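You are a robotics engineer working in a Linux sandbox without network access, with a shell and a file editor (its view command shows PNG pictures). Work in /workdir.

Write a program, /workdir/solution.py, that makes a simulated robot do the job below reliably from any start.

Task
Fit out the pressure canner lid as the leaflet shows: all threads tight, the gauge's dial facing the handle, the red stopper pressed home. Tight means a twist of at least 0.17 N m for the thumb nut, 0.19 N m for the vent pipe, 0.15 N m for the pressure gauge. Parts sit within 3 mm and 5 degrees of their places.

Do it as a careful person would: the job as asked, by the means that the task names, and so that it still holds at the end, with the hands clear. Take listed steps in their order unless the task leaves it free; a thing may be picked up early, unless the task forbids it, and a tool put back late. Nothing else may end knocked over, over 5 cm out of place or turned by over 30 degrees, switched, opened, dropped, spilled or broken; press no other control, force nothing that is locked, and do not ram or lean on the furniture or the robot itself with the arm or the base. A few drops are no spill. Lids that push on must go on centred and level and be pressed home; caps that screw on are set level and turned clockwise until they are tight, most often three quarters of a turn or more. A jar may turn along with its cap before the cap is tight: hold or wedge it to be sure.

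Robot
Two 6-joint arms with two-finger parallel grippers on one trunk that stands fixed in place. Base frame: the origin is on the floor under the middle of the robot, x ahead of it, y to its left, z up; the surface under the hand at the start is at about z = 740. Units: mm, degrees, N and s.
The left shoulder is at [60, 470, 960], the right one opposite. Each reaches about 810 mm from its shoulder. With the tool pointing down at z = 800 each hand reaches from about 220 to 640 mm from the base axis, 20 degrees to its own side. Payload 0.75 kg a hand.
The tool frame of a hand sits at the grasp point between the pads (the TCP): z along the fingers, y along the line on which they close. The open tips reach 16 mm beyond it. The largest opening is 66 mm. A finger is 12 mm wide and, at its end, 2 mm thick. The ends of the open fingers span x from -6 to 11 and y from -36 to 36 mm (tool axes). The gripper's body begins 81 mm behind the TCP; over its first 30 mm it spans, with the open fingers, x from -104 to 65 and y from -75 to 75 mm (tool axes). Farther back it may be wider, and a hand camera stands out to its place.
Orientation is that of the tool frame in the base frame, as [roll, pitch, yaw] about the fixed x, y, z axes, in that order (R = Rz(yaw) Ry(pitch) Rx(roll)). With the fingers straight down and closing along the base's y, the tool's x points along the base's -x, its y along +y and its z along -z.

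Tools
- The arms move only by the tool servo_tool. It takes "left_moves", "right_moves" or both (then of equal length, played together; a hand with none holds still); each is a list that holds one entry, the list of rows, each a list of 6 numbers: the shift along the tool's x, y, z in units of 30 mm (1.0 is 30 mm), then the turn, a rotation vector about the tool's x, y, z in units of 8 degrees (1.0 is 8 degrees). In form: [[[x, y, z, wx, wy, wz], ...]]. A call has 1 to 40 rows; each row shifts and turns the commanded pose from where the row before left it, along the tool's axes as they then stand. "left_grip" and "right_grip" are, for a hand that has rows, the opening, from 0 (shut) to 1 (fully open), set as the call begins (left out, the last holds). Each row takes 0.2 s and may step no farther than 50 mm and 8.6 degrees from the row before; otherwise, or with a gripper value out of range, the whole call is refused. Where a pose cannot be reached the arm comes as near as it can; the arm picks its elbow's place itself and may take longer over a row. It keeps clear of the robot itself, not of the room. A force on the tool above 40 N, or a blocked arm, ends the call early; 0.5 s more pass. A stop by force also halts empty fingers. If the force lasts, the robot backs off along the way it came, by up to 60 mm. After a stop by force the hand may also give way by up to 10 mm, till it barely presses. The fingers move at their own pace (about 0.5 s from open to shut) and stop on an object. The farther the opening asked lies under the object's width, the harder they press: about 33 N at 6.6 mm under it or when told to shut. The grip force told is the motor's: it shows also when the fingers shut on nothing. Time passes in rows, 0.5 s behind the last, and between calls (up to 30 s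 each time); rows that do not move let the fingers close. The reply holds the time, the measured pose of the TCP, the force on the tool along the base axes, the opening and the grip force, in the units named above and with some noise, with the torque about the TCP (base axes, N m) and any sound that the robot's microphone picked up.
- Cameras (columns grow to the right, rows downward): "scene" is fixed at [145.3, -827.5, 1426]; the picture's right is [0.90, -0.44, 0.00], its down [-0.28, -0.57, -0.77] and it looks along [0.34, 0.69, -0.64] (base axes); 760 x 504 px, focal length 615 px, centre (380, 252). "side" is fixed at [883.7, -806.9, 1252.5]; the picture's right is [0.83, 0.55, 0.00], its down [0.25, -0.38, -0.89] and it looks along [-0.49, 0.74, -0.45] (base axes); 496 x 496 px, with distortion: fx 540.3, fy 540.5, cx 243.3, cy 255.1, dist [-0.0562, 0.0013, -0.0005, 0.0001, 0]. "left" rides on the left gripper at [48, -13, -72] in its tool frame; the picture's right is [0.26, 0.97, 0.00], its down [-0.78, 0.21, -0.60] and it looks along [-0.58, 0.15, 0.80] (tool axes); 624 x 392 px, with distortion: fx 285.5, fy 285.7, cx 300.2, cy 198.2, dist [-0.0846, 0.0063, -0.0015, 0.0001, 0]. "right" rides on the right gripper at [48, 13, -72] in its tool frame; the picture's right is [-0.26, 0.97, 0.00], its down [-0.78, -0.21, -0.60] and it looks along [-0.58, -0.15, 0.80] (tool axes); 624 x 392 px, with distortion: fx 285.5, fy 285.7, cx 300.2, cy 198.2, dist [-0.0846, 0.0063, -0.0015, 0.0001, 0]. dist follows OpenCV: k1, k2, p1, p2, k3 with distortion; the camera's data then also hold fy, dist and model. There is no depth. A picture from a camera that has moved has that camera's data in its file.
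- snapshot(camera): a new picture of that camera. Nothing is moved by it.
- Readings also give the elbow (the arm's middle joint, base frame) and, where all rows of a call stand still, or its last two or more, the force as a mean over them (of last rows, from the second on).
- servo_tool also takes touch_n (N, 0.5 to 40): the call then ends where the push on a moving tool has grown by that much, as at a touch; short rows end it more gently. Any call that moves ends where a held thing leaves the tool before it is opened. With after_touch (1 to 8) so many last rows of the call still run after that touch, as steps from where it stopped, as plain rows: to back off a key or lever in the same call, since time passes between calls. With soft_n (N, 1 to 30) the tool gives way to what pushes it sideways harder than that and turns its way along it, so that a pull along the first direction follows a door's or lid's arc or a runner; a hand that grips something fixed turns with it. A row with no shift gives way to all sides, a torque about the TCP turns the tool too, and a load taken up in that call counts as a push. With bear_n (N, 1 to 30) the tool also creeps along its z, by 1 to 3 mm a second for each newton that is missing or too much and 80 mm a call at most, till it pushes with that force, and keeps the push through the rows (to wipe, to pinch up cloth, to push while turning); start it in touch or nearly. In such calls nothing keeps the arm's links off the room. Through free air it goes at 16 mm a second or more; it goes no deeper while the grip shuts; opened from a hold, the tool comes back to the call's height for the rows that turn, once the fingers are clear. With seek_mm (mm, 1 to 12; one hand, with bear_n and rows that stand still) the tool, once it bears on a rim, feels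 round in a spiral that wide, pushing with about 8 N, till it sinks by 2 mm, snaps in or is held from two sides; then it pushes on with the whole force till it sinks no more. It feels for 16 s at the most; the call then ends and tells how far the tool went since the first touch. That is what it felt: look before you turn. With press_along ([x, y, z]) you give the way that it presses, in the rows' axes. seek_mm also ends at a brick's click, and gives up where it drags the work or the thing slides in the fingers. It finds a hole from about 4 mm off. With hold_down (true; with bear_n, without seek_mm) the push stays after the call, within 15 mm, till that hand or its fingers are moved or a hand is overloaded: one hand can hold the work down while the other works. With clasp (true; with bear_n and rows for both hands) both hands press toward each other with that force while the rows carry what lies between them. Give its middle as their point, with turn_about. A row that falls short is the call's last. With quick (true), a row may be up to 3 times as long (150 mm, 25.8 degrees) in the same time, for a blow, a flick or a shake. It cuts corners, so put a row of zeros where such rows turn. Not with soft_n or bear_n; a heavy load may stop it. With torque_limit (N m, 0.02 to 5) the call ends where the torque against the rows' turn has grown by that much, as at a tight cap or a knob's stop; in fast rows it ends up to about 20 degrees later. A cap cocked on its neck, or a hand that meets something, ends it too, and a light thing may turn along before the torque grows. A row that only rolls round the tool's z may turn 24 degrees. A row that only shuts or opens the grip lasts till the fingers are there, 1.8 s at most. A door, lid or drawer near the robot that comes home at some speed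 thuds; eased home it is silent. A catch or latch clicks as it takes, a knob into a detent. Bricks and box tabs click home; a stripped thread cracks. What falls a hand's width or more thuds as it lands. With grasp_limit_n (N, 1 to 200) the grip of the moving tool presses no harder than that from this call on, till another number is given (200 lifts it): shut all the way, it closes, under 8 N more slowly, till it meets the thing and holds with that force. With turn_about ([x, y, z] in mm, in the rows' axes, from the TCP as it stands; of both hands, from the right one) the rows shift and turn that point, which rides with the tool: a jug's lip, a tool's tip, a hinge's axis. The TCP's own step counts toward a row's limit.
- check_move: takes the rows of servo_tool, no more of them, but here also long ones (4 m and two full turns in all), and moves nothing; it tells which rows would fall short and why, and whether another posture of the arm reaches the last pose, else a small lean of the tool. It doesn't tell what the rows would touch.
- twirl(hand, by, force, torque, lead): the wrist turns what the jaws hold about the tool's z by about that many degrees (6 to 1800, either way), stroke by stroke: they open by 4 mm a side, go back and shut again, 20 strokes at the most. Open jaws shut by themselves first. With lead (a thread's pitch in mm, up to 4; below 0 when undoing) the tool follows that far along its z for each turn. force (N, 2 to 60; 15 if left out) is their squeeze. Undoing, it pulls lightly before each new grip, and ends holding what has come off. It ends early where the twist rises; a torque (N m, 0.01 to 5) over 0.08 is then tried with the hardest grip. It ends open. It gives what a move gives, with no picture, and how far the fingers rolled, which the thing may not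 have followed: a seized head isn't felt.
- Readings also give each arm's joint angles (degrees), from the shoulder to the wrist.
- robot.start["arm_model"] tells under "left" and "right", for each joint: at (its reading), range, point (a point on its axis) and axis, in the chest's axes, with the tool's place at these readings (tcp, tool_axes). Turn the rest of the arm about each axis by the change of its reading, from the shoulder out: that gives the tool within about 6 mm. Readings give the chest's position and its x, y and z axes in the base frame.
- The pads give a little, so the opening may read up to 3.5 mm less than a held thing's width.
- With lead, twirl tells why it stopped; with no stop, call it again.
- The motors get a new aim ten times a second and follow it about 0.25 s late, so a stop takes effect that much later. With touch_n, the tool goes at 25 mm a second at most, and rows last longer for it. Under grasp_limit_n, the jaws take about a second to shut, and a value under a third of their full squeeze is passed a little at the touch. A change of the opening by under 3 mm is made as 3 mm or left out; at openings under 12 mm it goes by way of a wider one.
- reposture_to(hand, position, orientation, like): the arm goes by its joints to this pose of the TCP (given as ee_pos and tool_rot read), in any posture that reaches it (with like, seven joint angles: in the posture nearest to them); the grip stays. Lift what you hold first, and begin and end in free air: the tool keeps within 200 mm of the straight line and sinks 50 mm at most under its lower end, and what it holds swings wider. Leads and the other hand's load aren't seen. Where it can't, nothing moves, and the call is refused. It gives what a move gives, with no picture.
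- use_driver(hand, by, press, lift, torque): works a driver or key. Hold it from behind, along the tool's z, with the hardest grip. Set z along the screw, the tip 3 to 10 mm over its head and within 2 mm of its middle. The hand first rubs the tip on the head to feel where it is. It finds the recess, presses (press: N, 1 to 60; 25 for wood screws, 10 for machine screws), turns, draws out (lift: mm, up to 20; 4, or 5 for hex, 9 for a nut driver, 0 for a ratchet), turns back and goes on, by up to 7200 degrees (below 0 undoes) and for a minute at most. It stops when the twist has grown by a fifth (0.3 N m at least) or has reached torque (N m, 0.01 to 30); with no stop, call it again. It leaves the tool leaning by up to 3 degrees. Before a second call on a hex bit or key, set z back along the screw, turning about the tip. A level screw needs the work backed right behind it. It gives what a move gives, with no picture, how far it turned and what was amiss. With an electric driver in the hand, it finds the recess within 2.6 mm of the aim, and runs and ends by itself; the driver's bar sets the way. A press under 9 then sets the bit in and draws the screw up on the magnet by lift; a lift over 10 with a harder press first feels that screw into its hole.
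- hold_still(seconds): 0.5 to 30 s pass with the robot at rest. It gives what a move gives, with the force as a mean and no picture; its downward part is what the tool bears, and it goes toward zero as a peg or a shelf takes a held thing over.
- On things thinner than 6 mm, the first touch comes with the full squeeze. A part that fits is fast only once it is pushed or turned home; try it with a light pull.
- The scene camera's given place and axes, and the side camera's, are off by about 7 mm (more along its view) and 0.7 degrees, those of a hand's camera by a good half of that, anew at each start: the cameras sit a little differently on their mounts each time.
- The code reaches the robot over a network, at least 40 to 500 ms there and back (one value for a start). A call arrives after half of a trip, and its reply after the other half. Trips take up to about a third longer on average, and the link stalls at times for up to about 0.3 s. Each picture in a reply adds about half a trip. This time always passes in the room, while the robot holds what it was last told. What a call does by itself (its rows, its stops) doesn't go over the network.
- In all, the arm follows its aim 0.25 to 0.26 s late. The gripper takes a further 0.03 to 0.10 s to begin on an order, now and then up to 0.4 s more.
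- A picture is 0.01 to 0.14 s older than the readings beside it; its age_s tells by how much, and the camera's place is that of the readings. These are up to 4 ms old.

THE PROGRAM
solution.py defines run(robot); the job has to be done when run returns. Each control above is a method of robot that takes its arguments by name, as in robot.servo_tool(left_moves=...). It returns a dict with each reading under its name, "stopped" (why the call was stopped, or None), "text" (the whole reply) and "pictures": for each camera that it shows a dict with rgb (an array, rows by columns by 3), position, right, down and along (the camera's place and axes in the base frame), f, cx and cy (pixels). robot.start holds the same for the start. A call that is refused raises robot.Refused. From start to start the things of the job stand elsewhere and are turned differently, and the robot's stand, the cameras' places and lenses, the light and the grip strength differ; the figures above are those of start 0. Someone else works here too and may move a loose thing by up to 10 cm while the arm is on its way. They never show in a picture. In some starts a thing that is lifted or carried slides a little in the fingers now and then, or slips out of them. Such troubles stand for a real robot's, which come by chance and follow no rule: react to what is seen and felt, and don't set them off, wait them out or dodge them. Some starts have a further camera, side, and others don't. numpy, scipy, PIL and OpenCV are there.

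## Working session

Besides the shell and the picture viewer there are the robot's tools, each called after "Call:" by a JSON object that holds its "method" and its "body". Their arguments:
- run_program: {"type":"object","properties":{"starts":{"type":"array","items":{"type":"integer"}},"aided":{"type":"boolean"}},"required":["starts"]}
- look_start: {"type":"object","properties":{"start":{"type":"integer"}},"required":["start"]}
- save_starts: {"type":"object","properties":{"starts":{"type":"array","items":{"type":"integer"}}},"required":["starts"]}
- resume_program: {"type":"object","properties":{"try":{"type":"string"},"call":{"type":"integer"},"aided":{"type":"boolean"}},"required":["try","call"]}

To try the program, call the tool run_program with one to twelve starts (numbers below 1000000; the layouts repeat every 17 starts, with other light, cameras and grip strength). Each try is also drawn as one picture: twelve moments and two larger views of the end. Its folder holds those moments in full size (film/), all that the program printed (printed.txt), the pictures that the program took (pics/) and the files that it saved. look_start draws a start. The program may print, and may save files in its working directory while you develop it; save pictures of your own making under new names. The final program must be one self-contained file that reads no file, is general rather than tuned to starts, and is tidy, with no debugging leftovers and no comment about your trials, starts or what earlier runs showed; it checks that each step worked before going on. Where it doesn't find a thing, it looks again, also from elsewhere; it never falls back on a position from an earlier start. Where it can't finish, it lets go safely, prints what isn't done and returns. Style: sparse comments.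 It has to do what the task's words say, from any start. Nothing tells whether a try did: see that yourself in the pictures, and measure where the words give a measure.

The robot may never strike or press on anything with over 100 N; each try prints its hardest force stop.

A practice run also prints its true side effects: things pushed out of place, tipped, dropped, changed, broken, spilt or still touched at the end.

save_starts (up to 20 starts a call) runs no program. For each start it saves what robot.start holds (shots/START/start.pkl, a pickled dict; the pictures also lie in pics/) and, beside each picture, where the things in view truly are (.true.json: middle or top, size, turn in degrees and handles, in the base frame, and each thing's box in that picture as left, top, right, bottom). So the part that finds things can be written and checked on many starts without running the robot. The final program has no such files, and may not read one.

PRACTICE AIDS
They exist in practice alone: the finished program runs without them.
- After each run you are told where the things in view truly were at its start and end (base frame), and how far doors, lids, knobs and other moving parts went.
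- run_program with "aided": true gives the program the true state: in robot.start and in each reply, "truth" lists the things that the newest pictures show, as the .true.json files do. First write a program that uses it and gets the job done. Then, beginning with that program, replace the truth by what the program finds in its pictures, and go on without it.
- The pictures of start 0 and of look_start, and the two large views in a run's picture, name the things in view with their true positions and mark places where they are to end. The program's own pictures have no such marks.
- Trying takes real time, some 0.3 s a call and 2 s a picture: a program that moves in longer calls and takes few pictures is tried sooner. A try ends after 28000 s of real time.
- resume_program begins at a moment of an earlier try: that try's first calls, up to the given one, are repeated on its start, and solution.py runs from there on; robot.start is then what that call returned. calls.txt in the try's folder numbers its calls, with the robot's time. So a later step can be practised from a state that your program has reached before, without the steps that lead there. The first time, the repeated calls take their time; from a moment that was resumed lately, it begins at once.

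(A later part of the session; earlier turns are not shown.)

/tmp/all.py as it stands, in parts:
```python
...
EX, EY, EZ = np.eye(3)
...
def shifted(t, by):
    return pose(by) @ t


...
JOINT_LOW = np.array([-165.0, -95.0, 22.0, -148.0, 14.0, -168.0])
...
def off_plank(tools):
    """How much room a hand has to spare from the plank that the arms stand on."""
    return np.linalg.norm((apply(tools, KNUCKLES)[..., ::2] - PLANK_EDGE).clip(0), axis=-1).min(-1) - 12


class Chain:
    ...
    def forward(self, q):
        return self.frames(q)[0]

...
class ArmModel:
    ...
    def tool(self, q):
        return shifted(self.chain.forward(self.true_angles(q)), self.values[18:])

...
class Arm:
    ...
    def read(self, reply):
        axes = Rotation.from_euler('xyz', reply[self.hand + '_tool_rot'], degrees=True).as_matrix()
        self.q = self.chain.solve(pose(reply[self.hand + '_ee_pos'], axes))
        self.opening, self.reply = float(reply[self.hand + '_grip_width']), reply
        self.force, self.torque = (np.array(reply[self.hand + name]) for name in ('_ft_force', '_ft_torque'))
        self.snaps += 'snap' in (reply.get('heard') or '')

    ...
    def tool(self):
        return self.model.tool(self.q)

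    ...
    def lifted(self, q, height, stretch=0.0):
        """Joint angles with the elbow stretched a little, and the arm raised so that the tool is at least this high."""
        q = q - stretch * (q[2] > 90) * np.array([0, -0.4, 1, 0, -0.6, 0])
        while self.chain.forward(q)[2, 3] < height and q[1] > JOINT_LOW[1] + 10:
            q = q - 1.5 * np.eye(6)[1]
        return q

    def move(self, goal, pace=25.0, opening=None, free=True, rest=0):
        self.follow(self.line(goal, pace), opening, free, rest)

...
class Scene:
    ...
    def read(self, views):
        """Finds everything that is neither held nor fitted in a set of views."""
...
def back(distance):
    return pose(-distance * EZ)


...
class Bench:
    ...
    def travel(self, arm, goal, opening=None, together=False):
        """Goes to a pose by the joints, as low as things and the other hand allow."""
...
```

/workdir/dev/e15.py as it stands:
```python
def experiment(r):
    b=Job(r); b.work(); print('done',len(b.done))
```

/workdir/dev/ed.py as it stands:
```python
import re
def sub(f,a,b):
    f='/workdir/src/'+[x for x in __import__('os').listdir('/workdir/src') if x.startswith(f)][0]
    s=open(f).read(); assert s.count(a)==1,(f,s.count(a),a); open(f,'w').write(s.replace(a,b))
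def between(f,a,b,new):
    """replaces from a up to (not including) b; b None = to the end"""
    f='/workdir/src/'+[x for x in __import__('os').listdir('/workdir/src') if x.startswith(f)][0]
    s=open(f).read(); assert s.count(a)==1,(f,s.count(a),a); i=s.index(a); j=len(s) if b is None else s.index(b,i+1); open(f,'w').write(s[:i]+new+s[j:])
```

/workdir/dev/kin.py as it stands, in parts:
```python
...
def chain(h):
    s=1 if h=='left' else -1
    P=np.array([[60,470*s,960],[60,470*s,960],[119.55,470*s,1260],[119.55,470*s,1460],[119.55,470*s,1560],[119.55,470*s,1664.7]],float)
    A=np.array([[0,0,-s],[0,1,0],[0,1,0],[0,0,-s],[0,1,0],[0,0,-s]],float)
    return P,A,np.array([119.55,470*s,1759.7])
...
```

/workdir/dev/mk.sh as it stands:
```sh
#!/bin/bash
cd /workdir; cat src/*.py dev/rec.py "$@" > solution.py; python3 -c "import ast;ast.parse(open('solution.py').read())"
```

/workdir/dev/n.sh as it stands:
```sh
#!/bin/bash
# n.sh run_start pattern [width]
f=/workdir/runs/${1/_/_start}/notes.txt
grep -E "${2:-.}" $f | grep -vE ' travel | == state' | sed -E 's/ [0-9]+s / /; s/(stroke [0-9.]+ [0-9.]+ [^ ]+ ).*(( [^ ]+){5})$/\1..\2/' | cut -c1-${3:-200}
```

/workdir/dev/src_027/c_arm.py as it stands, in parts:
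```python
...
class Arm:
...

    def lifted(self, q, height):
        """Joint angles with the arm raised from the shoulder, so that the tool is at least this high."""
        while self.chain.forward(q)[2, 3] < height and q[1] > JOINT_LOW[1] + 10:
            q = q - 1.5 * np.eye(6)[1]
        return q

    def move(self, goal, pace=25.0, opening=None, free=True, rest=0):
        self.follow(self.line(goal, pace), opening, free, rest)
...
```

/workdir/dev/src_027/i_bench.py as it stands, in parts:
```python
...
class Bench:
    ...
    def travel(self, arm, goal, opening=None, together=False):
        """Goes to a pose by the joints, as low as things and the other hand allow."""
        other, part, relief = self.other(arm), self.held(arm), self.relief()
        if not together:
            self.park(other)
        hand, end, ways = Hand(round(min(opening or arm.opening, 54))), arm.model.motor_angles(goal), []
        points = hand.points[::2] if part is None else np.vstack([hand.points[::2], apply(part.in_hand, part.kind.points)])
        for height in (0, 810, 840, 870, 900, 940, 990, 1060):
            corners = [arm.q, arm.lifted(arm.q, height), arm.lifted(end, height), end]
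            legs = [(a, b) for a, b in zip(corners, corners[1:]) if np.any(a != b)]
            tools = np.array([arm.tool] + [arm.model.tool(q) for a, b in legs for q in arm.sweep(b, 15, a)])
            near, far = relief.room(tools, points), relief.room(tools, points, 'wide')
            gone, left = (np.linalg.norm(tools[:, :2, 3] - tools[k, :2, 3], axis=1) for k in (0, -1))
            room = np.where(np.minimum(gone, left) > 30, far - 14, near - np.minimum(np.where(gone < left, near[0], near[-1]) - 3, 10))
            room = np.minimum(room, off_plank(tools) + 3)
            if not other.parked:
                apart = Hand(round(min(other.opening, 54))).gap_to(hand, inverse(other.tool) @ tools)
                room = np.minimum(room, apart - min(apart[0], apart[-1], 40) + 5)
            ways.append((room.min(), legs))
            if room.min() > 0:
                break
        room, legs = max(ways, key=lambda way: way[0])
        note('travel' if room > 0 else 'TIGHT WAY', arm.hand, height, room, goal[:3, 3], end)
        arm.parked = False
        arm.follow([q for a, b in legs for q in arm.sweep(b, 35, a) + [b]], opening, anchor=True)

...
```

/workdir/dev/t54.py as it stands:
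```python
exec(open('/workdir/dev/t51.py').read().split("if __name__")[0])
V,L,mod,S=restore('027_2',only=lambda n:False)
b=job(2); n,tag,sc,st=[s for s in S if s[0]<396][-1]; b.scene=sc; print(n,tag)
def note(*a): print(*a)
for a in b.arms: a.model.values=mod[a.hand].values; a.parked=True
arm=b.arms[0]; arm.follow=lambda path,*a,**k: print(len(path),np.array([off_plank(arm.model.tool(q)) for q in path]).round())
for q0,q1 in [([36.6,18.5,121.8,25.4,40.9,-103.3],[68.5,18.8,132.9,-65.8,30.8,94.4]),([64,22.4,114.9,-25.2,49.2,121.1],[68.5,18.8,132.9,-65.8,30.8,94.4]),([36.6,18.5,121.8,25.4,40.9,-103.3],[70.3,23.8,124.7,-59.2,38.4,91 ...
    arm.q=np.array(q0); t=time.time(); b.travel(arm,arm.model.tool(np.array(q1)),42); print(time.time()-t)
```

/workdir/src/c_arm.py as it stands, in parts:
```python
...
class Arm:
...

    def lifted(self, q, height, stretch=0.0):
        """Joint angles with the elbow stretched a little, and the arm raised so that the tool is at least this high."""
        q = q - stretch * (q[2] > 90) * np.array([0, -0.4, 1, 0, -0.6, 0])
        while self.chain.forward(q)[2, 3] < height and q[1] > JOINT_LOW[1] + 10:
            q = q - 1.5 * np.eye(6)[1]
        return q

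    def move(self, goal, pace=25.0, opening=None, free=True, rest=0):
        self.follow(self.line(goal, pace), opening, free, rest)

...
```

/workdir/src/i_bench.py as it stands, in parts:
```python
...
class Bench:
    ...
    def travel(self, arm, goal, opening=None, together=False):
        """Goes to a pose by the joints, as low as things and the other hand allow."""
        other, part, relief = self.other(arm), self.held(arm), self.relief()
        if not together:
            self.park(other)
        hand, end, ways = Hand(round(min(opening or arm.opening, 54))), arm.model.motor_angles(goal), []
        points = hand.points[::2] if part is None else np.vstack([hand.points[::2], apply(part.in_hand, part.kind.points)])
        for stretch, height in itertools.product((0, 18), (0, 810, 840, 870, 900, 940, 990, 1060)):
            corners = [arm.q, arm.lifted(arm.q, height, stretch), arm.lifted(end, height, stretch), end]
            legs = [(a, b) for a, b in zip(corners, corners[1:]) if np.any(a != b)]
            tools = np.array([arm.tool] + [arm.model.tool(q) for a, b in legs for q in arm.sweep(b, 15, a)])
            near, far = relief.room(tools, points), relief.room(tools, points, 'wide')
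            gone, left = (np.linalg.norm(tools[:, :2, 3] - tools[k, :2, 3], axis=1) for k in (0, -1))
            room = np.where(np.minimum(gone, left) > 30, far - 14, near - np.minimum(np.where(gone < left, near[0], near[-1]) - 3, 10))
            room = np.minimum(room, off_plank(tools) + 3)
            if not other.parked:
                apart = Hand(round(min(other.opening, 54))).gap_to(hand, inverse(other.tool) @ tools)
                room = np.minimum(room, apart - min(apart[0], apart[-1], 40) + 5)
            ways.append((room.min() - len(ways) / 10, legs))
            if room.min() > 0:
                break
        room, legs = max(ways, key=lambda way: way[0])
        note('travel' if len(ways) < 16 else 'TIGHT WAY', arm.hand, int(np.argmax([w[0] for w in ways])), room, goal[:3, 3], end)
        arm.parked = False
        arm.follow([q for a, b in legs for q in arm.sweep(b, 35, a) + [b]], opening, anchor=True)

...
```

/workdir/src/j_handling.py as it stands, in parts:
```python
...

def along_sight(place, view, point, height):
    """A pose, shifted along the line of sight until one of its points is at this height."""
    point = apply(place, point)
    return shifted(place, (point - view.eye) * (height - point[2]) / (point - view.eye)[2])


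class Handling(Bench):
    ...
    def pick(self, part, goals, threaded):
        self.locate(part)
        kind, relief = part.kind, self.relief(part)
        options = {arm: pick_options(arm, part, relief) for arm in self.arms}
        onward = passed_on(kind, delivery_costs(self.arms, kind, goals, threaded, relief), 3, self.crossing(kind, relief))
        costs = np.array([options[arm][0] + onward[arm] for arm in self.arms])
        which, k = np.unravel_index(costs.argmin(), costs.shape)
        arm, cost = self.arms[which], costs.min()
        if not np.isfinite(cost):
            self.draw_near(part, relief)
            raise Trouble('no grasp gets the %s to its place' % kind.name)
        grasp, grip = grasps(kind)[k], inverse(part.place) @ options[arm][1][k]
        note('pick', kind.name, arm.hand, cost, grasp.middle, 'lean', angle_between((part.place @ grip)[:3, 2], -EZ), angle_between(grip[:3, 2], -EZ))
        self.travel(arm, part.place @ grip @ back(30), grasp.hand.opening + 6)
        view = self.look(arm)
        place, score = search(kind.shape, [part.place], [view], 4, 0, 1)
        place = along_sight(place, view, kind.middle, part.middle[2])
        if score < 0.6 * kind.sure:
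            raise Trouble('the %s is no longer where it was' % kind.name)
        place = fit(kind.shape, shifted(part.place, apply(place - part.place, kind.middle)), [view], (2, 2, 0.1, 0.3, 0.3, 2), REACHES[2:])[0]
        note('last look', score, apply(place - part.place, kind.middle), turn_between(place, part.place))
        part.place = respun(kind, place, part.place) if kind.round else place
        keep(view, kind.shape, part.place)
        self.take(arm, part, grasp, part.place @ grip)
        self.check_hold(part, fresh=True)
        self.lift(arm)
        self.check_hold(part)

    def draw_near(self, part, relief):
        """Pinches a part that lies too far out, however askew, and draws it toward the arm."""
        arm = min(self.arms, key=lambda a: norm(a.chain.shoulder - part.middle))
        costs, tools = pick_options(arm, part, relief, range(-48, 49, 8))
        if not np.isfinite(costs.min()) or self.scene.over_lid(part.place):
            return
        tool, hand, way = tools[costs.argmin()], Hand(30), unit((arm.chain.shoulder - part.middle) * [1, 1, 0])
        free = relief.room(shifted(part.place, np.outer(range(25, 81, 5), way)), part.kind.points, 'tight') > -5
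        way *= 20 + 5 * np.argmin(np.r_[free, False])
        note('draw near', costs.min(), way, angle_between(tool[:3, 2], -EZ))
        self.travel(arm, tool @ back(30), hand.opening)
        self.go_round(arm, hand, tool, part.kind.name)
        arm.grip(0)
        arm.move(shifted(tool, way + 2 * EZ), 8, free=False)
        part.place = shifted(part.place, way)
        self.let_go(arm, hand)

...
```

```bash
cd /workdir; cat > /tmp/p3.py <<'E'
exec(open('/workdir/dev/ed.py').read())
sub('i_','''        for stretch, height in itertools.product((0, 18), (0, 810, 840, 870, 900, 940, 990, 1060)):
            corners = [arm.q, arm.lifted(arm.q, height, stretch), arm.lifted(end, height, stretch), end]
''','''        for height in (0, 810, 840, 870, 900, 940, 990, 1060):
            corners = [arm.q, arm.lifted(arm.q, height), arm.lifted(end, height), end]
''')
sub('i_',"len(ways) < 16","len(ways) < 8")
sub('i_',"room = np.minimum(room, off_plank(tools) + 3)","room = np.minimum(room, off_plank(tools) + 3 - min(*off_plank(tools[[0, -1]]), 0))")
between('c_','    def lifted(self','    def move(self','''    def lifted(self, q, height):
        """Joint angles with the arm raised from the shoulder, so that the tool is at least this high."""
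        while self.chain.forward(q)[2, 3] < height and q[1] > JOINT_LOW[1] + 10:
            q = q - 1.5 * np.eye(6)[1]
        return q

''')
sub('j_','''def along_sight(''','''def stand_off(tool):
    """The pose from which to go for a grasp: straight back or, by the plank, rather above."""
    poses = np.array([shifted(tool @ back(30 - up), up * EZ) for up in (0, 10, 20)])
    return poses[np.minimum(off_plank(poses), 0).argmax()]


def along_sight(''')
sub('j_','self.travel(arm, part.place @ grip @ back(30), grasp.hand.opening + 6)','self.travel(arm, stand_off(part.place @ grip), grasp.hand.opening + 6)')
sub('j_','self.travel(arm, tool @ back(30), hand.opening)','self.travel(arm, stand_off(tool), hand.opening)')
E
python3 /tmp/p3.py; cat >> dev/t54.py <<'E'
for q1 in ([68.5,18.8,132.9,-65.8,30.8,94.4],[70.3,23.8,124.7,-59.2,38.4,91.1]):
    t=arm.model.tool(np.array(q1))@back(-30); print(off_plank(t),off_plank(t@back(12)),off_plank(np.array([shifted(t @ back(30 - up), up * EZ) for up in (0, 10, 20)])))
E
python3 dev/t54.py | tail -3; dev/mk.sh dev/e15.py; python3 dev/lint.py | grep -v long | head -12
```

```text
0.07572126388549805
5.883296597604868 -0.27418058580704496 [-9.51 -4.38  0.75]
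12.865283042929434 6.396169507507807 [-3.31  2.08  7.47]
unused globals ['run']
unused methods []
unread attrs {'lastreply', 'wide'}
unknown attrs {'SPREAD'}
unused in stash {'replies', 'robots'}
unused in run {'REC'}
```

Call:
{"method": "run_program", "body": {"starts": [30,31,32,33,17,18,22,24], "aided": true}}

```text
start 30: the program ran to its end; ended at 1989 s after 1271 calls; force stops 0; side effects: none; picture: runs/028_start30/film.png
truly, at the start (base frame, mm): canner lid middle [397.0, 59.0, 780.0], turned -89.0 degrees; bridge handle middle [551.0, 330.0, 763.0], turned -23.0 degrees; sealing washer middle [358.0, 373.0, 759.0], turned -93.0 degrees; sealing washer middle [355.0, 313.0, 759.0], turned -93.0 degrees; pressure regulator middle [386.0, -328.0, 773.0], turned 63.0 degrees; weight ring middle [359.0, -237.0, 755.0], turned -177.0 degrees; weight ring middle [279.0, -258.0, 755.0], turned 7.0 degrees; thumb nut middle [289.0, 249.0, 758.0], turned -139.0 degrees; thumb nut middle [376.0, 254.0, 758.0], turned -77.0 degrees; vent pipe middle [354.0, 443.0, 759.0], turned 24.0 degrees; pressure gauge middle [453.0, -259.0, 761.0], turned -130.0 degrees; safety stopper middle [474.0, 434.0, 759.0], turned 127.0 degrees; canner parts board middle [381.0, -224.0, 749.0], turned -85.0 degrees; canner parts board middle [386.0, 341.0, 751.0], turned -93.0 degrees; canner lid leaflet middle [681.0, 36.0, 873.0], turned -86.0 degrees
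truly, at the end (base frame, mm): canner lid middle [366.0, 58.0, 780.0], turned -86.0 degrees; bridge handle middle [365.0, 58.0, 793.0], turned -86.0 degrees; sealing washer middle [292.0, 83.0, 784.0], turned 107.0 degrees; sealing washer middle [441.0, 63.0, 784.0], turned 121.0 degrees; pressure regulator middle [293.0, 83.0, 827.0], turned -170.0 degrees; weight ring middle [293.0, 82.0, 814.0], turned -102.0 degrees; weight ring middle [293.0, 82.0, 824.0], turned 144.0 degrees; thumb nut middle [370.0, 1.0, 818.0], turned -47.0 degrees; thumb nut middle [362.0, 116.0, 818.0], turned -100.0 degrees; vent pipe middle [292.0, 83.0, 808.0], turned 137.0 degrees; pressure gauge middle [442.0, 64.0, 823.0], turned -85.0 degrees; safety stopper middle [304.0, 4.0, 787.0], turned 127.0 degrees; canner parts board middle [386.0, 341.0, 751.0], turned -93.0 degrees; canner parts board middle [381.0, -224.0, 749.0], turned -85.0 degrees; blue t-shirt middle [585.0, -516.0, 768.0], its own corners (two of the hem, then the upper outer ends) [[522.0, -498.0, 742.0], [551.0, -585.0, 742.0], [581.0, -612.0, 741.0], [541.0, -434.0, 741.0]], the middle of its top edge [685.0, -537.0, 742.0], 20% lying open
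Setback: stopped in row 9 (left hand): the held thing left the tool; the commanded pose is now the measured one
done 11
calls 1271 clock 1989 real 2854 cpu 229

start 31: the program ran to its end; ended at 2152 s after 1332 calls; force stops 0; side effects: none; picture: runs/028_start31/film.png
truly, at the start (base frame, mm): canner lid middle [490.0, -5.0, 780.0], turned -90.0 degrees; bridge handle middle [640.0, 292.0, 763.0], turned -167.0 degrees; sealing washer middle [475.0, 310.0, 759.0], turned -90.0 degrees; sealing washer middle [475.0, 250.0, 759.0], turned -90.0 degrees; pressure regulator middle [464.0, -249.0, 773.0], turned -76.0 degrees; weight ring middle [603.0, -236.0, 755.0], turned -70.0 degrees; weight ring middle [654.0, -383.0, 753.0], turned 85.0 degrees; thumb nut middle [346.0, 253.0, 754.0], turned -169.0 degrees; thumb nut middle [531.0, 403.0, 748.0], turned 127.0 degrees; vent pipe middle [353.0, 366.0, 755.0], turned 177.0 degrees; pressure gauge middle [393.0, -359.0, 761.0], turned 44.0 degrees; safety stopper middle [431.0, 360.0, 759.0], turned -77.0 degrees; canner parts board middle [505.0, 280.0, 751.0], turned -90.0 degrees
truly, at the end (base frame, mm): canner lid middle [461.0, -6.0, 780.0], turned -90.0 degrees; bridge handle middle [460.0, -6.0, 793.0], turned 90.0 degrees; sealing washer middle [389.0, 24.0, 784.0], turned 118.0 degrees; sealing washer middle [536.0, -5.0, 784.0], turned 93.0 degrees; pressure regulator middle [388.0, 24.0, 827.0], turned -60.0 degrees; weight ring middle [388.0, 24.0, 814.0], turned -118.0 degrees; weight ring middle [654.0, -383.0, 753.0], turned 85.0 degrees; thumb nut middle [460.0, 52.0, 818.0], turned -100.0 degrees; thumb nut middle [461.0, -64.0, 818.0], turned -25.0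 degrees; vent pipe middle [388.0, 24.0, 808.0], turned 87.0 degrees; pressure gauge middle [537.0, -6.0, 823.0], turned -90.0 degrees; safety stopper middle [395.0, -56.0, 787.0], turned -30.0 degrees; canner parts board middle [505.0, 280.0, 751.0], turned -90.0 degrees; canner parts board middle [505.0, -280.0, 749.0], turned -90.0 degrees
Setback: no grasp gets the weight ring to its place
Setback: no grasp gets the weight ring to its place
Setback: no grasp gets the weight ring to its place
Setback: no grasp gets the weight ring to its place
Setback: no grasp gets the weight ring to its place
Setback: no grasp gets the weight ring to its place
Setback: no grasp gets the weight ring to its place
Setback: no grasp gets the weight ring to its place
Setback: no grasp gets the weight ring to its place
Setback: no grasp gets the weight ring to its place
Not done: the second weight ring is not fitted
done 10
calls 1332 clock 2152 real 3048 cpu 216

start 32: the program ran to its end; ended at 2261 s after 1236 calls; force stops 0; side effects: none; picture: runs/028_start32/film.png
truly, at the start (base frame, mm): canner lid middle [452.0, 87.0, 780.0], turned -92.0 degrees; bridge handle middle [569.0, 359.0, 763.0], turned -171.0 degrees; sealing washer middle [407.0, 402.0, 759.0], turned -89.0 degrees; sealing washer middle [408.0, 342.0, 759.0], turned -89.0 degrees; pressure regulator middle [309.0, -233.0, 773.0], turned -177.0 degrees; weight ring middle [569.0, -182.0, 755.0], turned -57.0 degrees; weight ring middle [562.0, -271.0, 755.0], turned 59.0 degrees; thumb nut middle [380.0, 475.0, 758.0], turned 27.0 degrees; thumb nut middle [343.0, 332.0, 758.0], turned 85.0 degrees; vent pipe middle [301.0, 276.0, 759.0], turned -50.0 degrees; pressure gauge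 middle [458.0, -192.0, 761.0], turned 161.0 degrees; safety stopper middle [508.0, 506.0, 750.0], turned -174.0 degrees; canner parts board middle [455.0, -180.0, 749.0], turned -90.0 degrees; canner parts board middle [438.0, 372.0, 751.0], turned -89.0 degrees; canner lid leaflet middle [737.0, 80.0, 873.0], turned -87.0 degrees
truly, at the end (base frame, mm): canner lid middle [430.0, 85.0, 780.0], turned -92.0 degrees; bridge handle middle [430.0, 84.0, 793.0], turned -92.0 degrees; sealing washer middle [360.0, 117.0, 784.0], turned 39.0 degrees; sealing washer middle [506.0, 83.0, 784.0], turned 119.0 degrees; pressure regulator middle [360.0, 116.0, 827.0], turned -130.0 degrees; weight ring middle [360.0, 116.0, 814.0], turned -133.0 degrees; weight ring middle [359.0, 116.0, 824.0], turned -77.0 degrees; thumb nut middle [432.0, 143.0, 818.0], turned 36.0 degrees; thumb nut middle [428.0, 27.0, 818.0], turned 123.0 degrees; vent pipe middle [359.0, 117.0, 808.0], turned 174.0 degrees; pressure gauge middle [506.0, 82.0, 823.0], turned -92.0 degrees; safety stopper middle [363.0, 37.0, 787.0], turned -23.0 degrees; canner parts board middle [437.0, 372.0, 751.0], turned -89.0 degrees; canner parts board middle [457.0, -178.0, 749.0], turned -89.0 degrees
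done 11
calls 1236 clock 2261 real 3286 cpu 207

start 33: the program ran to its end; ended at 1721 s after 997 calls; force stops 0; side effects: none; picture: runs/028_start33/film.png
truly, at the start (base frame, mm): canner lid middle [512.0, 6.0, 780.0], turned -94.0 degrees; bridge handle middle [665.0, 289.0, 763.0], turned -30.0 degrees; sealing washer middle [477.0, 311.0, 759.0], turned -90.0 degrees; sealing washer middle [477.0, 251.0, 759.0], turned -90.0 degrees; pressure regulator middle [633.0, -254.0, 773.0], turned 124.0 degrees; weight ring middle [489.0, -282.0, 755.0], turned 80.0 degrees; weight ring middle [374.0, -384.0, 755.0], turned -159.0 degrees; thumb nut middle [558.0, 372.0, 758.0], turned 52.0 degrees; thumb nut middle [418.0, 211.0, 758.0], turned -152.0 degrees; vent pipe middle [500.0, 375.0, 759.0], turned 79.0 degrees; pressure gauge middle [557.0, -380.0, 761.0], turned -32.0 degrees; safety stopper middle [347.0, 192.0, 749.0], turned -57.0 degrees; canner parts board middle [507.0, 281.0, 751.0], turned -90.0 degrees; canner parts board middle [509.0, -284.0, 749.0], turned -89.0 degrees
truly, at the end (base frame, mm): canner lid middle [477.0, 7.0, 780.0], turned -91.0 degrees; bridge handle middle [476.0, 7.0, 793.0], turned -91.0 degrees; sealing washer middle [553.0, 5.0, 784.0], turned 13.0 degrees; sealing washer middle [406.0, 39.0, 784.0], turned 99.0 degrees; pressure regulator middle [633.0, -254.0, 773.0], turned 124.0 degrees; weight ring middle [489.0, -282.0, 755.0], turned 80.0 degrees; weight ring middle [374.0, -384.0, 755.0], turned -159.0 degrees; thumb nut middle [479.0, 65.0, 818.0], turned 151.0 degrees; thumb nut middle [476.0, -51.0, 818.0], turned 127.0 degrees; vent pipe middle [406.0, 38.0, 808.0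], turned 72.0 degrees; pressure gauge middle [557.0, -380.0, 761.0], turned -32.0 degrees; safety stopper middle [347.0, 192.0, 749.0], turned -57.0 degrees; canner parts board middle [509.0, -284.0, 749.0], turned -89.0 degrees; canner parts board middle [510.0, 281.0, 751.0], turned -89.0 degrees
Setback: no grasp gets the gauge to its place
Setback: no grasp gets the gauge to its place
Setback: no grasp gets the gauge to its place
Setback: no grasp gets the gauge to its place
Setback: no grasp gets the gauge to its place
Setback: no grasp gets the gauge to its place
Setback: no grasp gets the gauge to its place
Setback: no grasp gets the gauge to its place
Setback: no grasp gets the gauge to its place
Setback: no grasp gets the gauge to its place
Not done: the gauge is not fitted
Not done: the stopper is not fitted
Not done: the regulator is not fitted
Not done: the first weight ring is not fitted
Not done: the second weight ring is not fitted
done 6
calls 997 clock 1721 real 2428 cpu 175

start 17: the program ran to its end; ended at 1888 s after 1233 calls; force stops 0; side effects: none; picture: runs/028_start17/film.png
truly, at the start (base frame, mm): canner lid middle [506.0, -105.0, 780.0], turned -87.0 degrees; bridge handle middle [603.0, 233.0, 767.0], turned -69.0 degrees; sealing washer middle [475.0, 210.0, 759.0], turned -90.0 degrees; sealing washer middle [475.0, 150.0, 759.0], turned -90.0 degrees; pressure regulator middle [484.0, -402.0, 773.0], turned 86.0 degrees; weight ring middle [378.0, -349.0, 755.0], turned 147.0 degrees; weight ring middle [595.0, -336.0, 755.0], turned -7.0 degrees; thumb nut middle [507.0, 78.0, 758.0], turned -60.0 degrees; thumb nut middle [432.0, 33.0, 748.0], turned -170.0 degrees; vent pipe middle [319.0,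 294.0, 749.0], turned -63.0 degrees; pressure gauge middle [392.0, -464.0, 761.0], turned -67.0 degrees; safety stopper middle [534.0, 247.0, 759.0], turned -128.0 degrees; canner parts board middle [505.0, 180.0, 751.0], turned -90.0 degrees; canner parts board middle [505.0, -380.0, 749.0], turned -90.0 degrees
truly, at the end (base frame, mm): canner lid middle [473.0, -102.0, 780.0], turned -92.0 degrees; bridge handle middle [473.0, -103.0, 793.0], turned -92.0 degrees; sealing washer middle [403.0, -70.0, 784.0], turned 93.0 degrees; sealing washer middle [549.0, -104.0, 784.0], turned -167.0 degrees; pressure regulator middle [403.0, -70.0, 827.0], turned -64.0 degrees; weight ring middle [403.0, -70.0, 824.0], turned -5.0 degrees; weight ring middle [403.0, -70.0, 814.0], turned -160.0 degrees; thumb nut middle [472.0, -160.0, 818.0], turned 42.0 degrees; thumb nut middle [475.0, -44.0, 818.0], turned -32.0 degrees; vent pipe middle [402.0, -70.0, 808.0], turned 14.0 degrees; pressure gauge middle [549.0, -105.0, 823.0], turned -90.0 degrees; safety stopper middle [406.0, -150.0, 787.0], turned -68.0 degrees; canner parts board middle [505.0, -380.0, 749.0], turned -90.0 degrees
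done 11
calls 1233 clock 1888 real 2539 cpu 202

start 18: the program ran to its end; ended at 2055 s after 1245 calls; force stops 0; side effects: none; picture: runs/028_start18/film.png
truly, at the start (base frame, mm): canner lid middle [399.0, -92.0, 780.0], turned -92.0 degrees; bridge handle middle [532.0, 213.0, 763.0], turned 51.0 degrees; sealing washer middle [375.0, 210.0, 759.0], turned -90.0 degrees; sealing washer middle [375.0, 150.0, 759.0], turned -90.0 degrees; pressure regulator middle [410.0, -452.0, 773.0], turned -167.0 degrees; weight ring middle [320.0, -344.0, 755.0], turned -40.0 degrees; weight ring middle [423.0, -337.0, 755.0], turned -77.0 degrees; thumb nut middle [368.0, 299.0, 754.0], turned -31.0 degrees; thumb nut middle [283.0, 187.0, 758.0], turned -144.0 degrees; vent pipe middle [278.0, 266.0, 759.0], turned 99.0 degrees; pressure gauge middle [490.0, -378.0, 761.0], turned 42.0 degrees; safety stopper middle [280.0, 95.0, 759.0], turned 110.0 degrees; canner parts board middle [405.0, 180.0, 751.0], turned -90.0 degrees; canner parts board middle [383.0, -376.0, 749.0], turned -94.0 degrees; canner lid leaflet middle [682.0, -168.0, 873.0], turned -90.0 degrees
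truly, at the end (base frame, mm): canner lid middle [388.0, -91.0, 780.0], turned -89.0 degrees; bridge handle middle [388.0, -91.0, 793.0], turned -90.0 degrees; sealing washer middle [316.0, -62.0, 784.0], turned 164.0 degrees; sealing washer middle [464.0, -89.0, 784.0], turned -134.0 degrees; pressure regulator middle [316.0, -61.0, 827.0], turned -169.0 degrees; weight ring middle [316.0, -61.0, 824.0], turned 175.0 degrees; weight ring middle [316.0, -61.0, 814.0], turned 131.0 degrees; thumb nut middle [387.0, -33.0, 818.0], turned -137.0 degrees; thumb nut middle [389.0, -149.0, 818.0], turned 77.0 degrees; vent pipe middle [316.0, -62.0, 808.0], turned -90.0 degrees; pressure gauge middle [464.0, -90.0, 823.0], turned -89.0 degrees; safety stopper middle [323.0, -142.0, 787.0], turned -38.0 degrees; canner parts board middle [383.0, -376.0, 749.0], turned -94.0 degrees; canner parts board middle [405.0, 180.0, 751.0], turned -90.0 degrees
done 11
calls 1245 clock 2055 real 2981 cpu 218

start 22: the program ran to its end; ended at 2010 s after 1205 calls; force stops 0; side effects: none; picture: runs/028_start22/film.png
truly, at the start (base frame, mm): canner lid middle [458.0, -47.0, 780.0], turned -172.0 degrees; bridge handle middle [642.0, 274.0, 757.0], turned -109.0 degrees; sealing washer middle [404.0, 285.0, 759.0], turned -83.0 degrees; sealing washer middle [412.0, 226.0, 759.0], turned -83.0 degrees; pressure regulator middle [312.0, -295.0, 773.0], turned -163.0 degrees; weight ring middle [453.0, -402.0, 755.0], turned 133.0 degrees; weight ring middle [393.0, -289.0, 755.0], turned 1.0 degrees; thumb nut middle [465.0, 345.0, 758.0], turned 120.0 degrees; thumb nut middle [299.0, 208.0, 758.0], turned -113.0 degrees; vent pipe middle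 [296.0, 330.0, 759.0], turned 99.0 degrees; pressure gauge middle [330.0, -385.0, 761.0], turned 173.0 degrees; safety stopper middle [330.0, 165.0, 759.0], turned -23.0 degrees; canner parts board middle [438.0, 259.0, 751.0], turned -83.0 degrees; canner parts board middle [451.0, -336.0, 749.0], turned -93.0 degrees; canner lid leaflet middle [730.0, -87.0, 873.0], turned -91.0 degrees
truly, at the end (base frame, mm): canner lid middle [432.0, -47.0, 780.0], turned -172.0 degrees; bridge handle middle [431.0, -46.0, 793.0], turned -172.0 degrees; sealing washer middle [443.0, -122.0, 784.0], turned 120.0 degrees; sealing washer middle [451.0, 29.0, 784.0], turned 118.0 degrees; pressure regulator middle [451.0, 29.0, 827.0], turned -37.0 degrees; weight ring middle [450.0, 28.0, 814.0], turned -22.0 degrees; weight ring middle [450.0, 29.0, 824.0], turned 129.0 degrees; thumb nut middle [374.0, -55.0, 818.0], turned -48.0 degrees; thumb nut middle [489.0, -39.0, 818.0], turned -142.0 degrees; vent pipe middle [451.0, 29.0, 808.0], turned 123.0 degrees; pressure gauge middle [442.0, -122.0, 823.0], turned -171.0 degrees; safety stopper middle [373.0, 12.0, 787.0], turned -90.0 degrees; canner parts board middle [451.0, -335.0, 749.0], turned -93.0 degrees; canner parts board middle [438.0, 259.0, 751.0], turned -83.0 degrees
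done 11
calls 1205 clock 2010 real 2974 cpu 210

start 24: the program ran to its end; ended at 1724 s after 1121 calls; force stops 0; side effects: none; picture: runs/028_start24/film.png
truly, at the start (base frame, mm): canner lid middle [406.0, 19.0, 780.0], turned -90.0 degrees; bridge handle middle [550.0, 289.0, 763.0], turned 38.0 degrees; sealing washer middle [375.0, 310.0, 759.0], turned -90.0 degrees; sealing washer middle [375.0, 250.0, 759.0], turned -90.0 degrees; pressure regulator middle [281.0, -238.0, 773.0], turned 161.0 degrees; weight ring middle [399.0, -377.0, 755.0], turned 94.0 degrees; weight ring middle [328.0, -378.0, 755.0], turned 89.0 degrees; thumb nut middle [310.0, 368.0, 758.0], turned 61.0 degrees; thumb nut middle [265.0, 349.0, 758.0], turned 159.0 degrees; vent pipe middle [445.0, 373.0, 759.0], turned 67.0 degrees; pressure gauge middle [512.0, -240.0, 761.0], turned 114.0 degrees; safety stopper middle [332.0, 404.0, 751.0], turned -178.0 degrees; canner parts board middle [405.0, 280.0, 751.0], turned -90.0 degrees; canner parts board middle [403.0, -277.0, 749.0], turned -94.0 degrees; canner lid leaflet middle [684.0, -34.0, 873.0], turned -88.0 degrees
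truly, at the end (base frame, mm): canner lid middle [374.0, 17.0, 780.0], turned -87.0 degrees; bridge handle middle [373.0, 17.0, 793.0], turned -87.0 degrees; sealing washer middle [449.0, 20.0, 784.0], turned 17.0 degrees; sealing washer middle [300.0, 43.0, 784.0], turned 47.0 degrees; pressure regulator middle [301.0, 43.0, 827.0], turned 76.0 degrees; weight ring middle [301.0, 43.0, 814.0], turned -82.0 degrees; weight ring middle [301.0, 43.0, 824.0], turned 2.0 degrees; thumb nut middle [371.0, 74.0, 818.0], turned 136.0 degrees; thumb nut middle [376.0, -41.0, 818.0], turned -127.0 degrees; vent pipe middle [300.0, 43.0, 808.0], turned 138.0 degrees; pressure gauge middle [450.0, 20.0, 823.0], turned -87.0 degrees; safety stopper middle [310.0, -37.0, 787.0], turned 57.0 degrees; canner parts board middle [405.0, 280.0, 751.0], turned -90.0 degrees; canner parts board middle [403.0, -276.0, 749.0], turned -94.0 degrees; blue t-shirt middle [585.0, -566.0, 768.0], its own corners (two of the hem, then the upper outer ends) [[522.0, -548.0, 742.0], [551.0, -635.0, 742.0], [581.0, -662.0, 741.0], [541.0, -484.0, 741.0]], the middle of its top edge [685.0, -587.0, 742.0], 20% lying open
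done 11
calls 1121 clock 1724 real 2347 cpu 204
```

```bash
cd /workdir; cp -r src dev/src_028; dev/n.sh 028_31 'found|TROUBLE|locate weight|draw|stage' | tail -40 | cut -c1-150 | head -32; dev/n.sh 028_33 'found|TROUBLE|locate gauge|draw|stage' | head -26; ls shots; du -sh shots runs; df -h /workdir | tail -1
```

```text
#123 stage 43 160.55 100.08 [-60.0 20.0] -0.00
#329 stage 54 115.53 92.23 [-59.3 20.6] -90.00
#539 stage 54 92.10 92.10 [-66.1 24.6] -91.95
#576 stage 54 93.78 86.67 [-66.3 24.4] 60.00
#688 stage 54 86.72 86.72 [-65.1 22.2] 58.99
#823 stage 54 78.98 78.98 [-65.1 21.0] 58.89
#996 stage 54 73.05 66.41 [-60.0 20.0] -0.00
#1105 stage 54 66.09 61.81 [-30.0 0.0] 0.13
#1175 stage 43 61.29 61.29 [-30.3 -1.3] -0.03
#1181 locate weight ring 1.43 1.44 [-0.8 -0.2 1.4] 0.01 0.63 0.00
#1213 stage 43 60.00 60.00 [-30.4 -1.1] -0.28
#1219 locate weight ring 1.27 1.29 [0.1 0.5 1.0] 25.29 24.78 26.00
#1219 TROUBLE no grasp gets the weight ring to its place
#1225 stage 43 60.00 60.00 [-30.4 -1.1] -0.28
#1231 locate weight ring 1.44 1.45 [0.6 -0.3 -0.4] 24.78 23.26 23.22
#1231 TROUBLE no grasp gets the weight ring to its place
#1236 stage 43 60.00 60.00 [-30.4 -1.1] -0.28
#1242 locate weight ring 1.19 1.20 [-0.6 0.5 0.7] 23.26 24.29 24.33
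#1242 TROUBLE no grasp gets the weight ring to its place
#1248 stage 43 60.00 60.00 [-30.4 -1.1] -0.28
#1254 locate weight ring 1.45 1.45 [0.0 -0.4 -0.7] 24.29 23.34 23.30
#1254 TROUBLE no grasp gets the weight ring to its place
#1260 stage 43 60.00 60.00 [-30.4 -1.1] -0.28
#1266 locate weight ring 1.31 1.33 [-0.3 0.9 0.8] 23.34 24.60 24.65
#1266 TROUBLE no grasp gets the weight ring to its place
#1271 stage 43 60.00 60.00 [-30.4 -1.1] -0.28
#1277 locate weight ring 1.25 1.29 [-0.2 -1.0 -0.7] 24.60 25.49 25.15
#1277 TROUBLE no grasp gets the weight ring to its place
#1283 stage 43 60.00 60.00 [-30.4 -1.1] -0.28
#1289 locate weight ring 1.14 1.19 [1.6 -1.6 -1.6] 25.15 25.36 23.88
#1289 TROUBLE no grasp gets the weight ring to its place
#1295 stage 43 60.00 60.00 [-30.4 -1.1] -0.28
#80 found handle 1.32 [673.3 276.0 762.9] 5.15
#80 found gauge 1.13 [553.1 -391.8 761.9] 90.00
#80 found weight ring 1.47 [486.7 -292.5 755.5] 0.01
#80 found weight ring 1.40 [369.8 -391.6 756.8] 0.00
#80 found regulator 1.13 [631.8 -267.4 773.1] 0.01
#80 found thumb nut 1.47 [568.4 361.3 755.8] 0.00
#80 found thumb nut 1.36 [425.0 202.8 756.4] 0.00
#80 found washer 1.78 [484.4 242.2 758.8] 0.00
#80 found washer 1.78 [485.2 302.3 758.5] 0.00
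#80 found stopper 1.51 [352.5 185.3 747.8] 0.00
#80 found vent pipe 1.12 [509.9 365.5 759.5] 105.00
#121 stage 60 151.43 88.27 [-90.0 -20.0] 0.00
#317 stage 71 101.28 82.19 [-88.1 -15.5] -120.00
#555 stage 71 83.24 77.31 [-87.3 -13.9] 0.00
#664 stage 71 78.00 78.00 [-90.1 -9.8] 0.61
#707 stage 71 75.50 75.50 [-90.4 -9.1] 0.40
#848 stage 71 67.21 67.21 [-90.4 -12.4] 0.73
#854 locate gauge 1.16 1.17 [0.3 0.3 0.1] 90.00 90.45 90.02
#854 TROUBLE no grasp gets the gauge to its place
#860 stage 71 67.21 67.21 [-90.4 -12.4] 0.73
#866 locate gauge 1.21 1.22 [0.1 -0.2 -0.1] 90.45 90.70 90.02
#866 TROUBLE no grasp gets the gauge to its place
#872 stage 71 67.21 67.21 [-90.4 -12.4] 0.73
#878 locate gauge 1.27 1.28 [0.2 0.0 0.0] 90.70 90.54 90.02
#878 TROUBLE no grasp gets the gauge to its place
#884 stage 71 67.21 67.21 [-90.4 -12.4] 0.73
0
1
10
11
12
13
14
15
16
2
3
4
5
6
7
8
9
82M	shots
3.6G	runs
/dev/vda        252G  5.2G   76G   7% /
```

Call:
{"method": "save_starts", "body": {"starts": [100,101,102,103,104,105,106,107,108,109,110,111,112,113,114,115,116,117,118,119]}}

```text
shots/100: start.pkl, pics/000_scene.true.json, pics/000_right.true.json, pics/000_left.true.json, pics/000_side.true.json
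shots/101: start.pkl, pics/000_scene.true.json, pics/000_right.true.json, pics/000_left.true.json, pics/000_side.true.json
shots/102: start.pkl, pics/000_scene.true.json, pics/000_right.true.json, pics/000_left.true.json, pics/000_side.true.json
shots/103: start.pkl, pics/000_scene.true.json, pics/000_right.true.json, pics/000_left.true.json, pics/000_side.true.json
shots/104: start.pkl, pics/000_scene.true.json, pics/000_right.true.json, pics/000_left.true.json, pics/000_side.true.json
shots/105: start.pkl, pics/000_scene.true.json, pics/000_right.true.json, pics/000_left.true.json, pics/000_side.true.json
shots/106: start.pkl, pics/000_scene.true.json, pics/000_right.true.json, pics/000_left.true.json, pics/000_side.true.json
shots/107: start.pkl, pics/000_scene.true.json, pics/000_right.true.json, pics/000_left.true.json, pics/000_side.true.json
shots/108: start.pkl, pics/000_scene.true.json, pics/000_right.true.json, pics/000_left.true.json, pics/000_side.true.json
shots/109: start.pkl, pics/000_scene.true.json, pics/000_right.true.json, pics/000_left.true.json, pics/000_side.true.json
shots/110: start.pkl, pics/000_scene.true.json, pics/000_right.true.json, pics/000_left.true.json, pics/000_side.true.json
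shots/111: start.pkl, pics/000_scene.true.json, pics/000_right.true.json, pics/000_left.true.json, pics/000_side.true.json
shots/112: start.pkl, pics/000_scene.true.json, pics/000_right.true.json, pics/000_left.true.json, pics/000_side.true.json
shots/113: start.pkl, pics/000_scene.true.json, pics/000_right.true.json, pics/000_left.true.json, pics/000_side.true.json
shots/114: start.pkl, pics/000_scene.true.json, pics/000_right.true.json, pics/000_left.true.json, pics/000_side.true.json
shots/115: start.pkl, pics/000_scene.true.json, pics/000_right.true.json, pics/000_left.true.json, pics/000_side.true.json
shots/116: start.pkl, pics/000_scene.true.json, pics/000_right.true.json, pics/000_left.true.json, pics/000_side.true.json
shots/117: start.pkl, pics/000_scene.true.json, pics/000_right.true.json, pics/000_left.true.json, pics/000_side.true.json
shots/118: start.pkl, pics/000_scene.true.json, pics/000_right.true.json, pics/000_left.true.json, pics/000_side.true.json
shots/119: start.pkl, pics/000_scene.true.json, pics/000_right.true.json, pics/000_left.true.json, pics/000_side.true.json
```

Call:
{"method": "save_starts", "body": {"starts": [120,121,122,123,124,125,126,127,128,129,130,131,132,133,134,135,136,137,138,139]}}

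```text
shots/120: start.pkl, pics/000_scene.true.json, pics/000_right.true.json, pics/000_left.true.json, pics/000_side.true.json
shots/121: start.pkl, pics/000_scene.true.json, pics/000_right.true.json, pics/000_left.true.json, pics/000_side.true.json
shots/122: start.pkl, pics/000_scene.true.json, pics/000_right.true.json, pics/000_left.true.json, pics/000_side.true.json
shots/123: start.pkl, pics/000_scene.true.json, pics/000_right.true.json, pics/000_left.true.json, pics/000_side.true.json
shots/124: start.pkl, pics/000_scene.true.json, pics/000_right.true.json, pics/000_left.true.json, pics/000_side.true.json
shots/125: start.pkl, pics/000_scene.true.json, pics/000_right.true.json, pics/000_left.true.json, pics/000_side.true.json
shots/126: start.pkl, pics/000_scene.true.json, pics/000_right.true.json, pics/000_left.true.json, pics/000_side.true.json
shots/127: start.pkl, pics/000_scene.true.json, pics/000_right.true.json, pics/000_left.true.json, pics/000_side.true.json
shots/128: start.pkl, pics/000_scene.true.json, pics/000_right.true.json, pics/000_left.true.json, pics/000_side.true.json
shots/129: start.pkl, pics/000_scene.true.json, pics/000_right.true.json, pics/000_left.true.json, pics/000_side.true.json
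shots/130: start.pkl, pics/000_scene.true.json, pics/000_right.true.json, pics/000_left.true.json, pics/000_side.true.json
shots/131: start.pkl, pics/000_scene.true.json, pics/000_right.true.json, pics/000_left.true.json, pics/000_side.true.json
shots/132: start.pkl, pics/000_scene.true.json, pics/000_right.true.json, pics/000_left.true.json, pics/000_side.true.json
shots/133: start.pkl, pics/000_scene.true.json, pics/000_right.true.json, pics/000_left.true.json, pics/000_side.true.json
shots/134: start.pkl, pics/000_scene.true.json, pics/000_right.true.json, pics/000_left.true.json, pics/000_side.true.json
shots/135: start.pkl, pics/000_scene.true.json, pics/000_right.true.json, pics/000_left.true.json, pics/000_side.true.json
shots/136: start.pkl, pics/000_scene.true.json, pics/000_right.true.json, pics/000_left.true.json, pics/000_side.true.json
shots/137: start.pkl, pics/000_scene.true.json, pics/000_right.true.json, pics/000_left.true.json, pics/000_side.true.json
shots/138: start.pkl, pics/000_scene.true.json, pics/000_right.true.json, pics/000_left.true.json, pics/000_side.true.json
shots/139: start.pkl, pics/000_scene.true.json, pics/000_right.true.json, pics/000_left.true.json, pics/000_side.true.json
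```

Call:
{"method": "save_starts", "body": {"starts": [140,141,142,143,144,145,146,147,148,149,150,151,152,153,154,155,156,157,158,159]}}

```text
shots/140: start.pkl, pics/000_scene.true.json, pics/000_right.true.json, pics/000_left.true.json, pics/000_side.true.json
shots/141: start.pkl, pics/000_scene.true.json, pics/000_right.true.json, pics/000_left.true.json, pics/000_side.true.json
shots/142: start.pkl, pics/000_scene.true.json, pics/000_right.true.json, pics/000_left.true.json, pics/000_side.true.json
shots/143: start.pkl, pics/000_scene.true.json, pics/000_right.true.json, pics/000_left.true.json, pics/000_side.true.json
shots/144: start.pkl, pics/000_scene.true.json, pics/000_right.true.json, pics/000_left.true.json, pics/000_side.true.json
shots/145: start.pkl, pics/000_scene.true.json, pics/000_right.true.json, pics/000_left.true.json, pics/000_side.true.json
shots/146: start.pkl, pics/000_scene.true.json, pics/000_right.true.json, pics/000_left.true.json, pics/000_side.true.json
shots/147: start.pkl, pics/000_scene.true.json, pics/000_right.true.json, pics/000_left.true.json, pics/000_side.true.json
shots/148: start.pkl, pics/000_scene.true.json, pics/000_right.true.json, pics/000_left.true.json, pics/000_side.true.json
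shots/149: start.pkl, pics/000_scene.true.json, pics/000_right.true.json, pics/000_left.true.json, pics/000_side.true.json
shots/150: start.pkl, pics/000_scene.true.json, pics/000_right.true.json, pics/000_left.true.json, pics/000_side.true.json
shots/151: start.pkl, pics/000_scene.true.json, pics/000_right.true.json, pics/000_left.true.json, pics/000_side.true.json
shots/152: start.pkl, pics/000_scene.true.json, pics/000_right.true.json, pics/000_left.true.json, pics/000_side.true.json
shots/153: start.pkl, pics/000_scene.true.json, pics/000_right.true.json, pics/000_left.true.json, pics/000_side.true.json
shots/154: start.pkl, pics/000_scene.true.json, pics/000_right.true.json, pics/000_left.true.json, pics/000_side.true.json
shots/155: start.pkl, pics/000_scene.true.json, pics/000_right.true.json, pics/000_left.true.json, pics/000_side.true.json
shots/156: start.pkl, pics/000_scene.true.json, pics/000_right.true.json, pics/000_left.true.json, pics/000_side.true.json
shots/157: start.pkl, pics/000_scene.true.json, pics/000_right.true.json, pics/000_left.true.json, pics/000_side.true.json
shots/158: start.pkl, pics/000_scene.true.json, pics/000_right.true.json, pics/000_left.true.json, pics/000_side.true.json
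shots/159: start.pkl, pics/000_scene.true.json, pics/000_right.true.json, pics/000_left.true.json, pics/000_side.true.json
```

Call:
{"method": "save_starts", "body": {"starts": [160,161,162,163,164,165,166,167,168,169,170,171,172,173,174,175,176,177,178,179]}}

```text
shots/160: start.pkl, pics/000_scene.true.json, pics/000_right.true.json, pics/000_left.true.json, pics/000_side.true.json
shots/161: start.pkl, pics/000_scene.true.json, pics/000_right.true.json, pics/000_left.true.json, pics/000_side.true.json
shots/162: start.pkl, pics/000_scene.true.json, pics/000_right.true.json, pics/000_left.true.json, pics/000_side.true.json
shots/163: start.pkl, pics/000_scene.true.json, pics/000_right.true.json, pics/000_left.true.json, pics/000_side.true.json
shots/164: start.pkl, pics/000_scene.true.json, pics/000_right.true.json, pics/000_left.true.json, pics/000_side.true.json
shots/165: start.pkl, pics/000_scene.true.json, pics/000_right.true.json, pics/000_left.true.json, pics/000_side.true.json
shots/166: start.pkl, pics/000_scene.true.json, pics/000_right.true.json, pics/000_left.true.json, pics/000_side.true.json
shots/167: start.pkl, pics/000_scene.true.json, pics/000_right.true.json, pics/000_left.true.json, pics/000_side.true.json
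shots/168: start.pkl, pics/000_scene.true.json, pics/000_right.true.json, pics/000_left.true.json, pics/000_side.true.json
shots/169: start.pkl, pics/000_scene.true.json, pics/000_right.true.json, pics/000_left.true.json, pics/000_side.true.json
shots/170: start.pkl, pics/000_scene.true.json, pics/000_right.true.json, pics/000_left.true.json, pics/000_side.true.json
shots/171: start.pkl, pics/000_scene.true.json, pics/000_right.true.json, pics/000_left.true.json, pics/000_side.true.json
shots/172: start.pkl, pics/000_scene.true.json, pics/000_right.true.json, pics/000_left.true.json, pics/000_side.true.json
shots/173: start.pkl, pics/000_scene.true.json, pics/000_right.true.json, pics/000_left.true.json, pics/000_side.true.json
shots/174: start.pkl, pics/000_scene.true.json, pics/000_right.true.json, pics/000_left.true.json, pics/000_side.true.json
shots/175: start.pkl, pics/000_scene.true.json, pics/000_right.true.json, pics/000_left.true.json, pics/000_side.true.json
shots/176: start.pkl, pics/000_scene.true.json, pics/000_right.true.json, pics/000_left.true.json, pics/000_side.true.json
shots/177: start.pkl, pics/000_scene.true.json, pics/000_right.true.json, pics/000_left.true.json, pics/000_side.true.json
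shots/178: start.pkl, pics/000_scene.true.json, pics/000_right.true.json, pics/000_left.true.json, pics/000_side.true.json
shots/179: start.pkl, pics/000_scene.true.json, pics/000_right.true.json, pics/000_left.true.json, pics/000_side.true.json
```

Call:
{"method": "save_starts", "body": {"starts": [180,181,182,183,184,185,186,187,188,189,190,191,192,193,194,195,196,197,198,199]}}

```text
shots/180: start.pkl, pics/000_scene.true.json, pics/000_right.true.json, pics/000_left.true.json, pics/000_side.true.json
shots/181: start.pkl, pics/000_scene.true.json, pics/000_right.true.json, pics/000_left.true.json, pics/000_side.true.json
shots/182: start.pkl, pics/000_scene.true.json, pics/000_right.true.json, pics/000_left.true.json, pics/000_side.true.json
shots/183: start.pkl, pics/000_scene.true.json, pics/000_right.true.json, pics/000_left.true.json, pics/000_side.true.json
shots/184: start.pkl, pics/000_scene.true.json, pics/000_right.true.json, pics/000_left.true.json, pics/000_side.true.json
shots/185: start.pkl, pics/000_scene.true.json, pics/000_right.true.json, pics/000_left.true.json, pics/000_side.true.json
shots/186: start.pkl, pics/000_scene.true.json, pics/000_right.true.json, pics/000_left.true.json, pics/000_side.true.json
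shots/187: start.pkl, pics/000_scene.true.json, pics/000_right.true.json, pics/000_left.true.json, pics/000_side.true.json
shots/188: start.pkl, pics/000_scene.true.json, pics/000_right.true.json, pics/000_left.true.json, pics/000_side.true.json
shots/189: start.pkl, pics/000_scene.true.json, pics/000_right.true.json, pics/000_left.true.json, pics/000_side.true.json
shots/190: start.pkl, pics/000_scene.true.json, pics/000_right.true.json, pics/000_left.true.json, pics/000_side.true.json
shots/191: start.pkl, pics/000_scene.true.json, pics/000_right.true.json, pics/000_left.true.json, pics/000_side.true.json
shots/192: start.pkl, pics/000_scene.true.json, pics/000_right.true.json, pics/000_left.true.json, pics/000_side.true.json
shots/193: start.pkl, pics/000_scene.true.json, pics/000_right.true.json, pics/000_left.true.json, pics/000_side.true.json
shots/194: start.pkl, pics/000_scene.true.json, pics/000_right.true.json, pics/000_left.true.json, pics/000_side.true.json
shots/195: start.pkl, pics/000_scene.true.json, pics/000_right.true.json, pics/000_left.true.json, pics/000_side.true.json
shots/196: start.pkl, pics/000_scene.true.json, pics/000_right.true.json, pics/000_left.true.json, pics/000_side.true.json
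shots/197: start.pkl, pics/000_scene.true.json, pics/000_right.true.json, pics/000_left.true.json, pics/000_side.true.json
shots/198: start.pkl, pics/000_scene.true.json, pics/000_right.true.json, pics/000_left.true.json, pics/000_side.true.json
shots/199: start.pkl, pics/000_scene.true.json, pics/000_right.true.json, pics/000_left.true.json, pics/000_side.true.json
```

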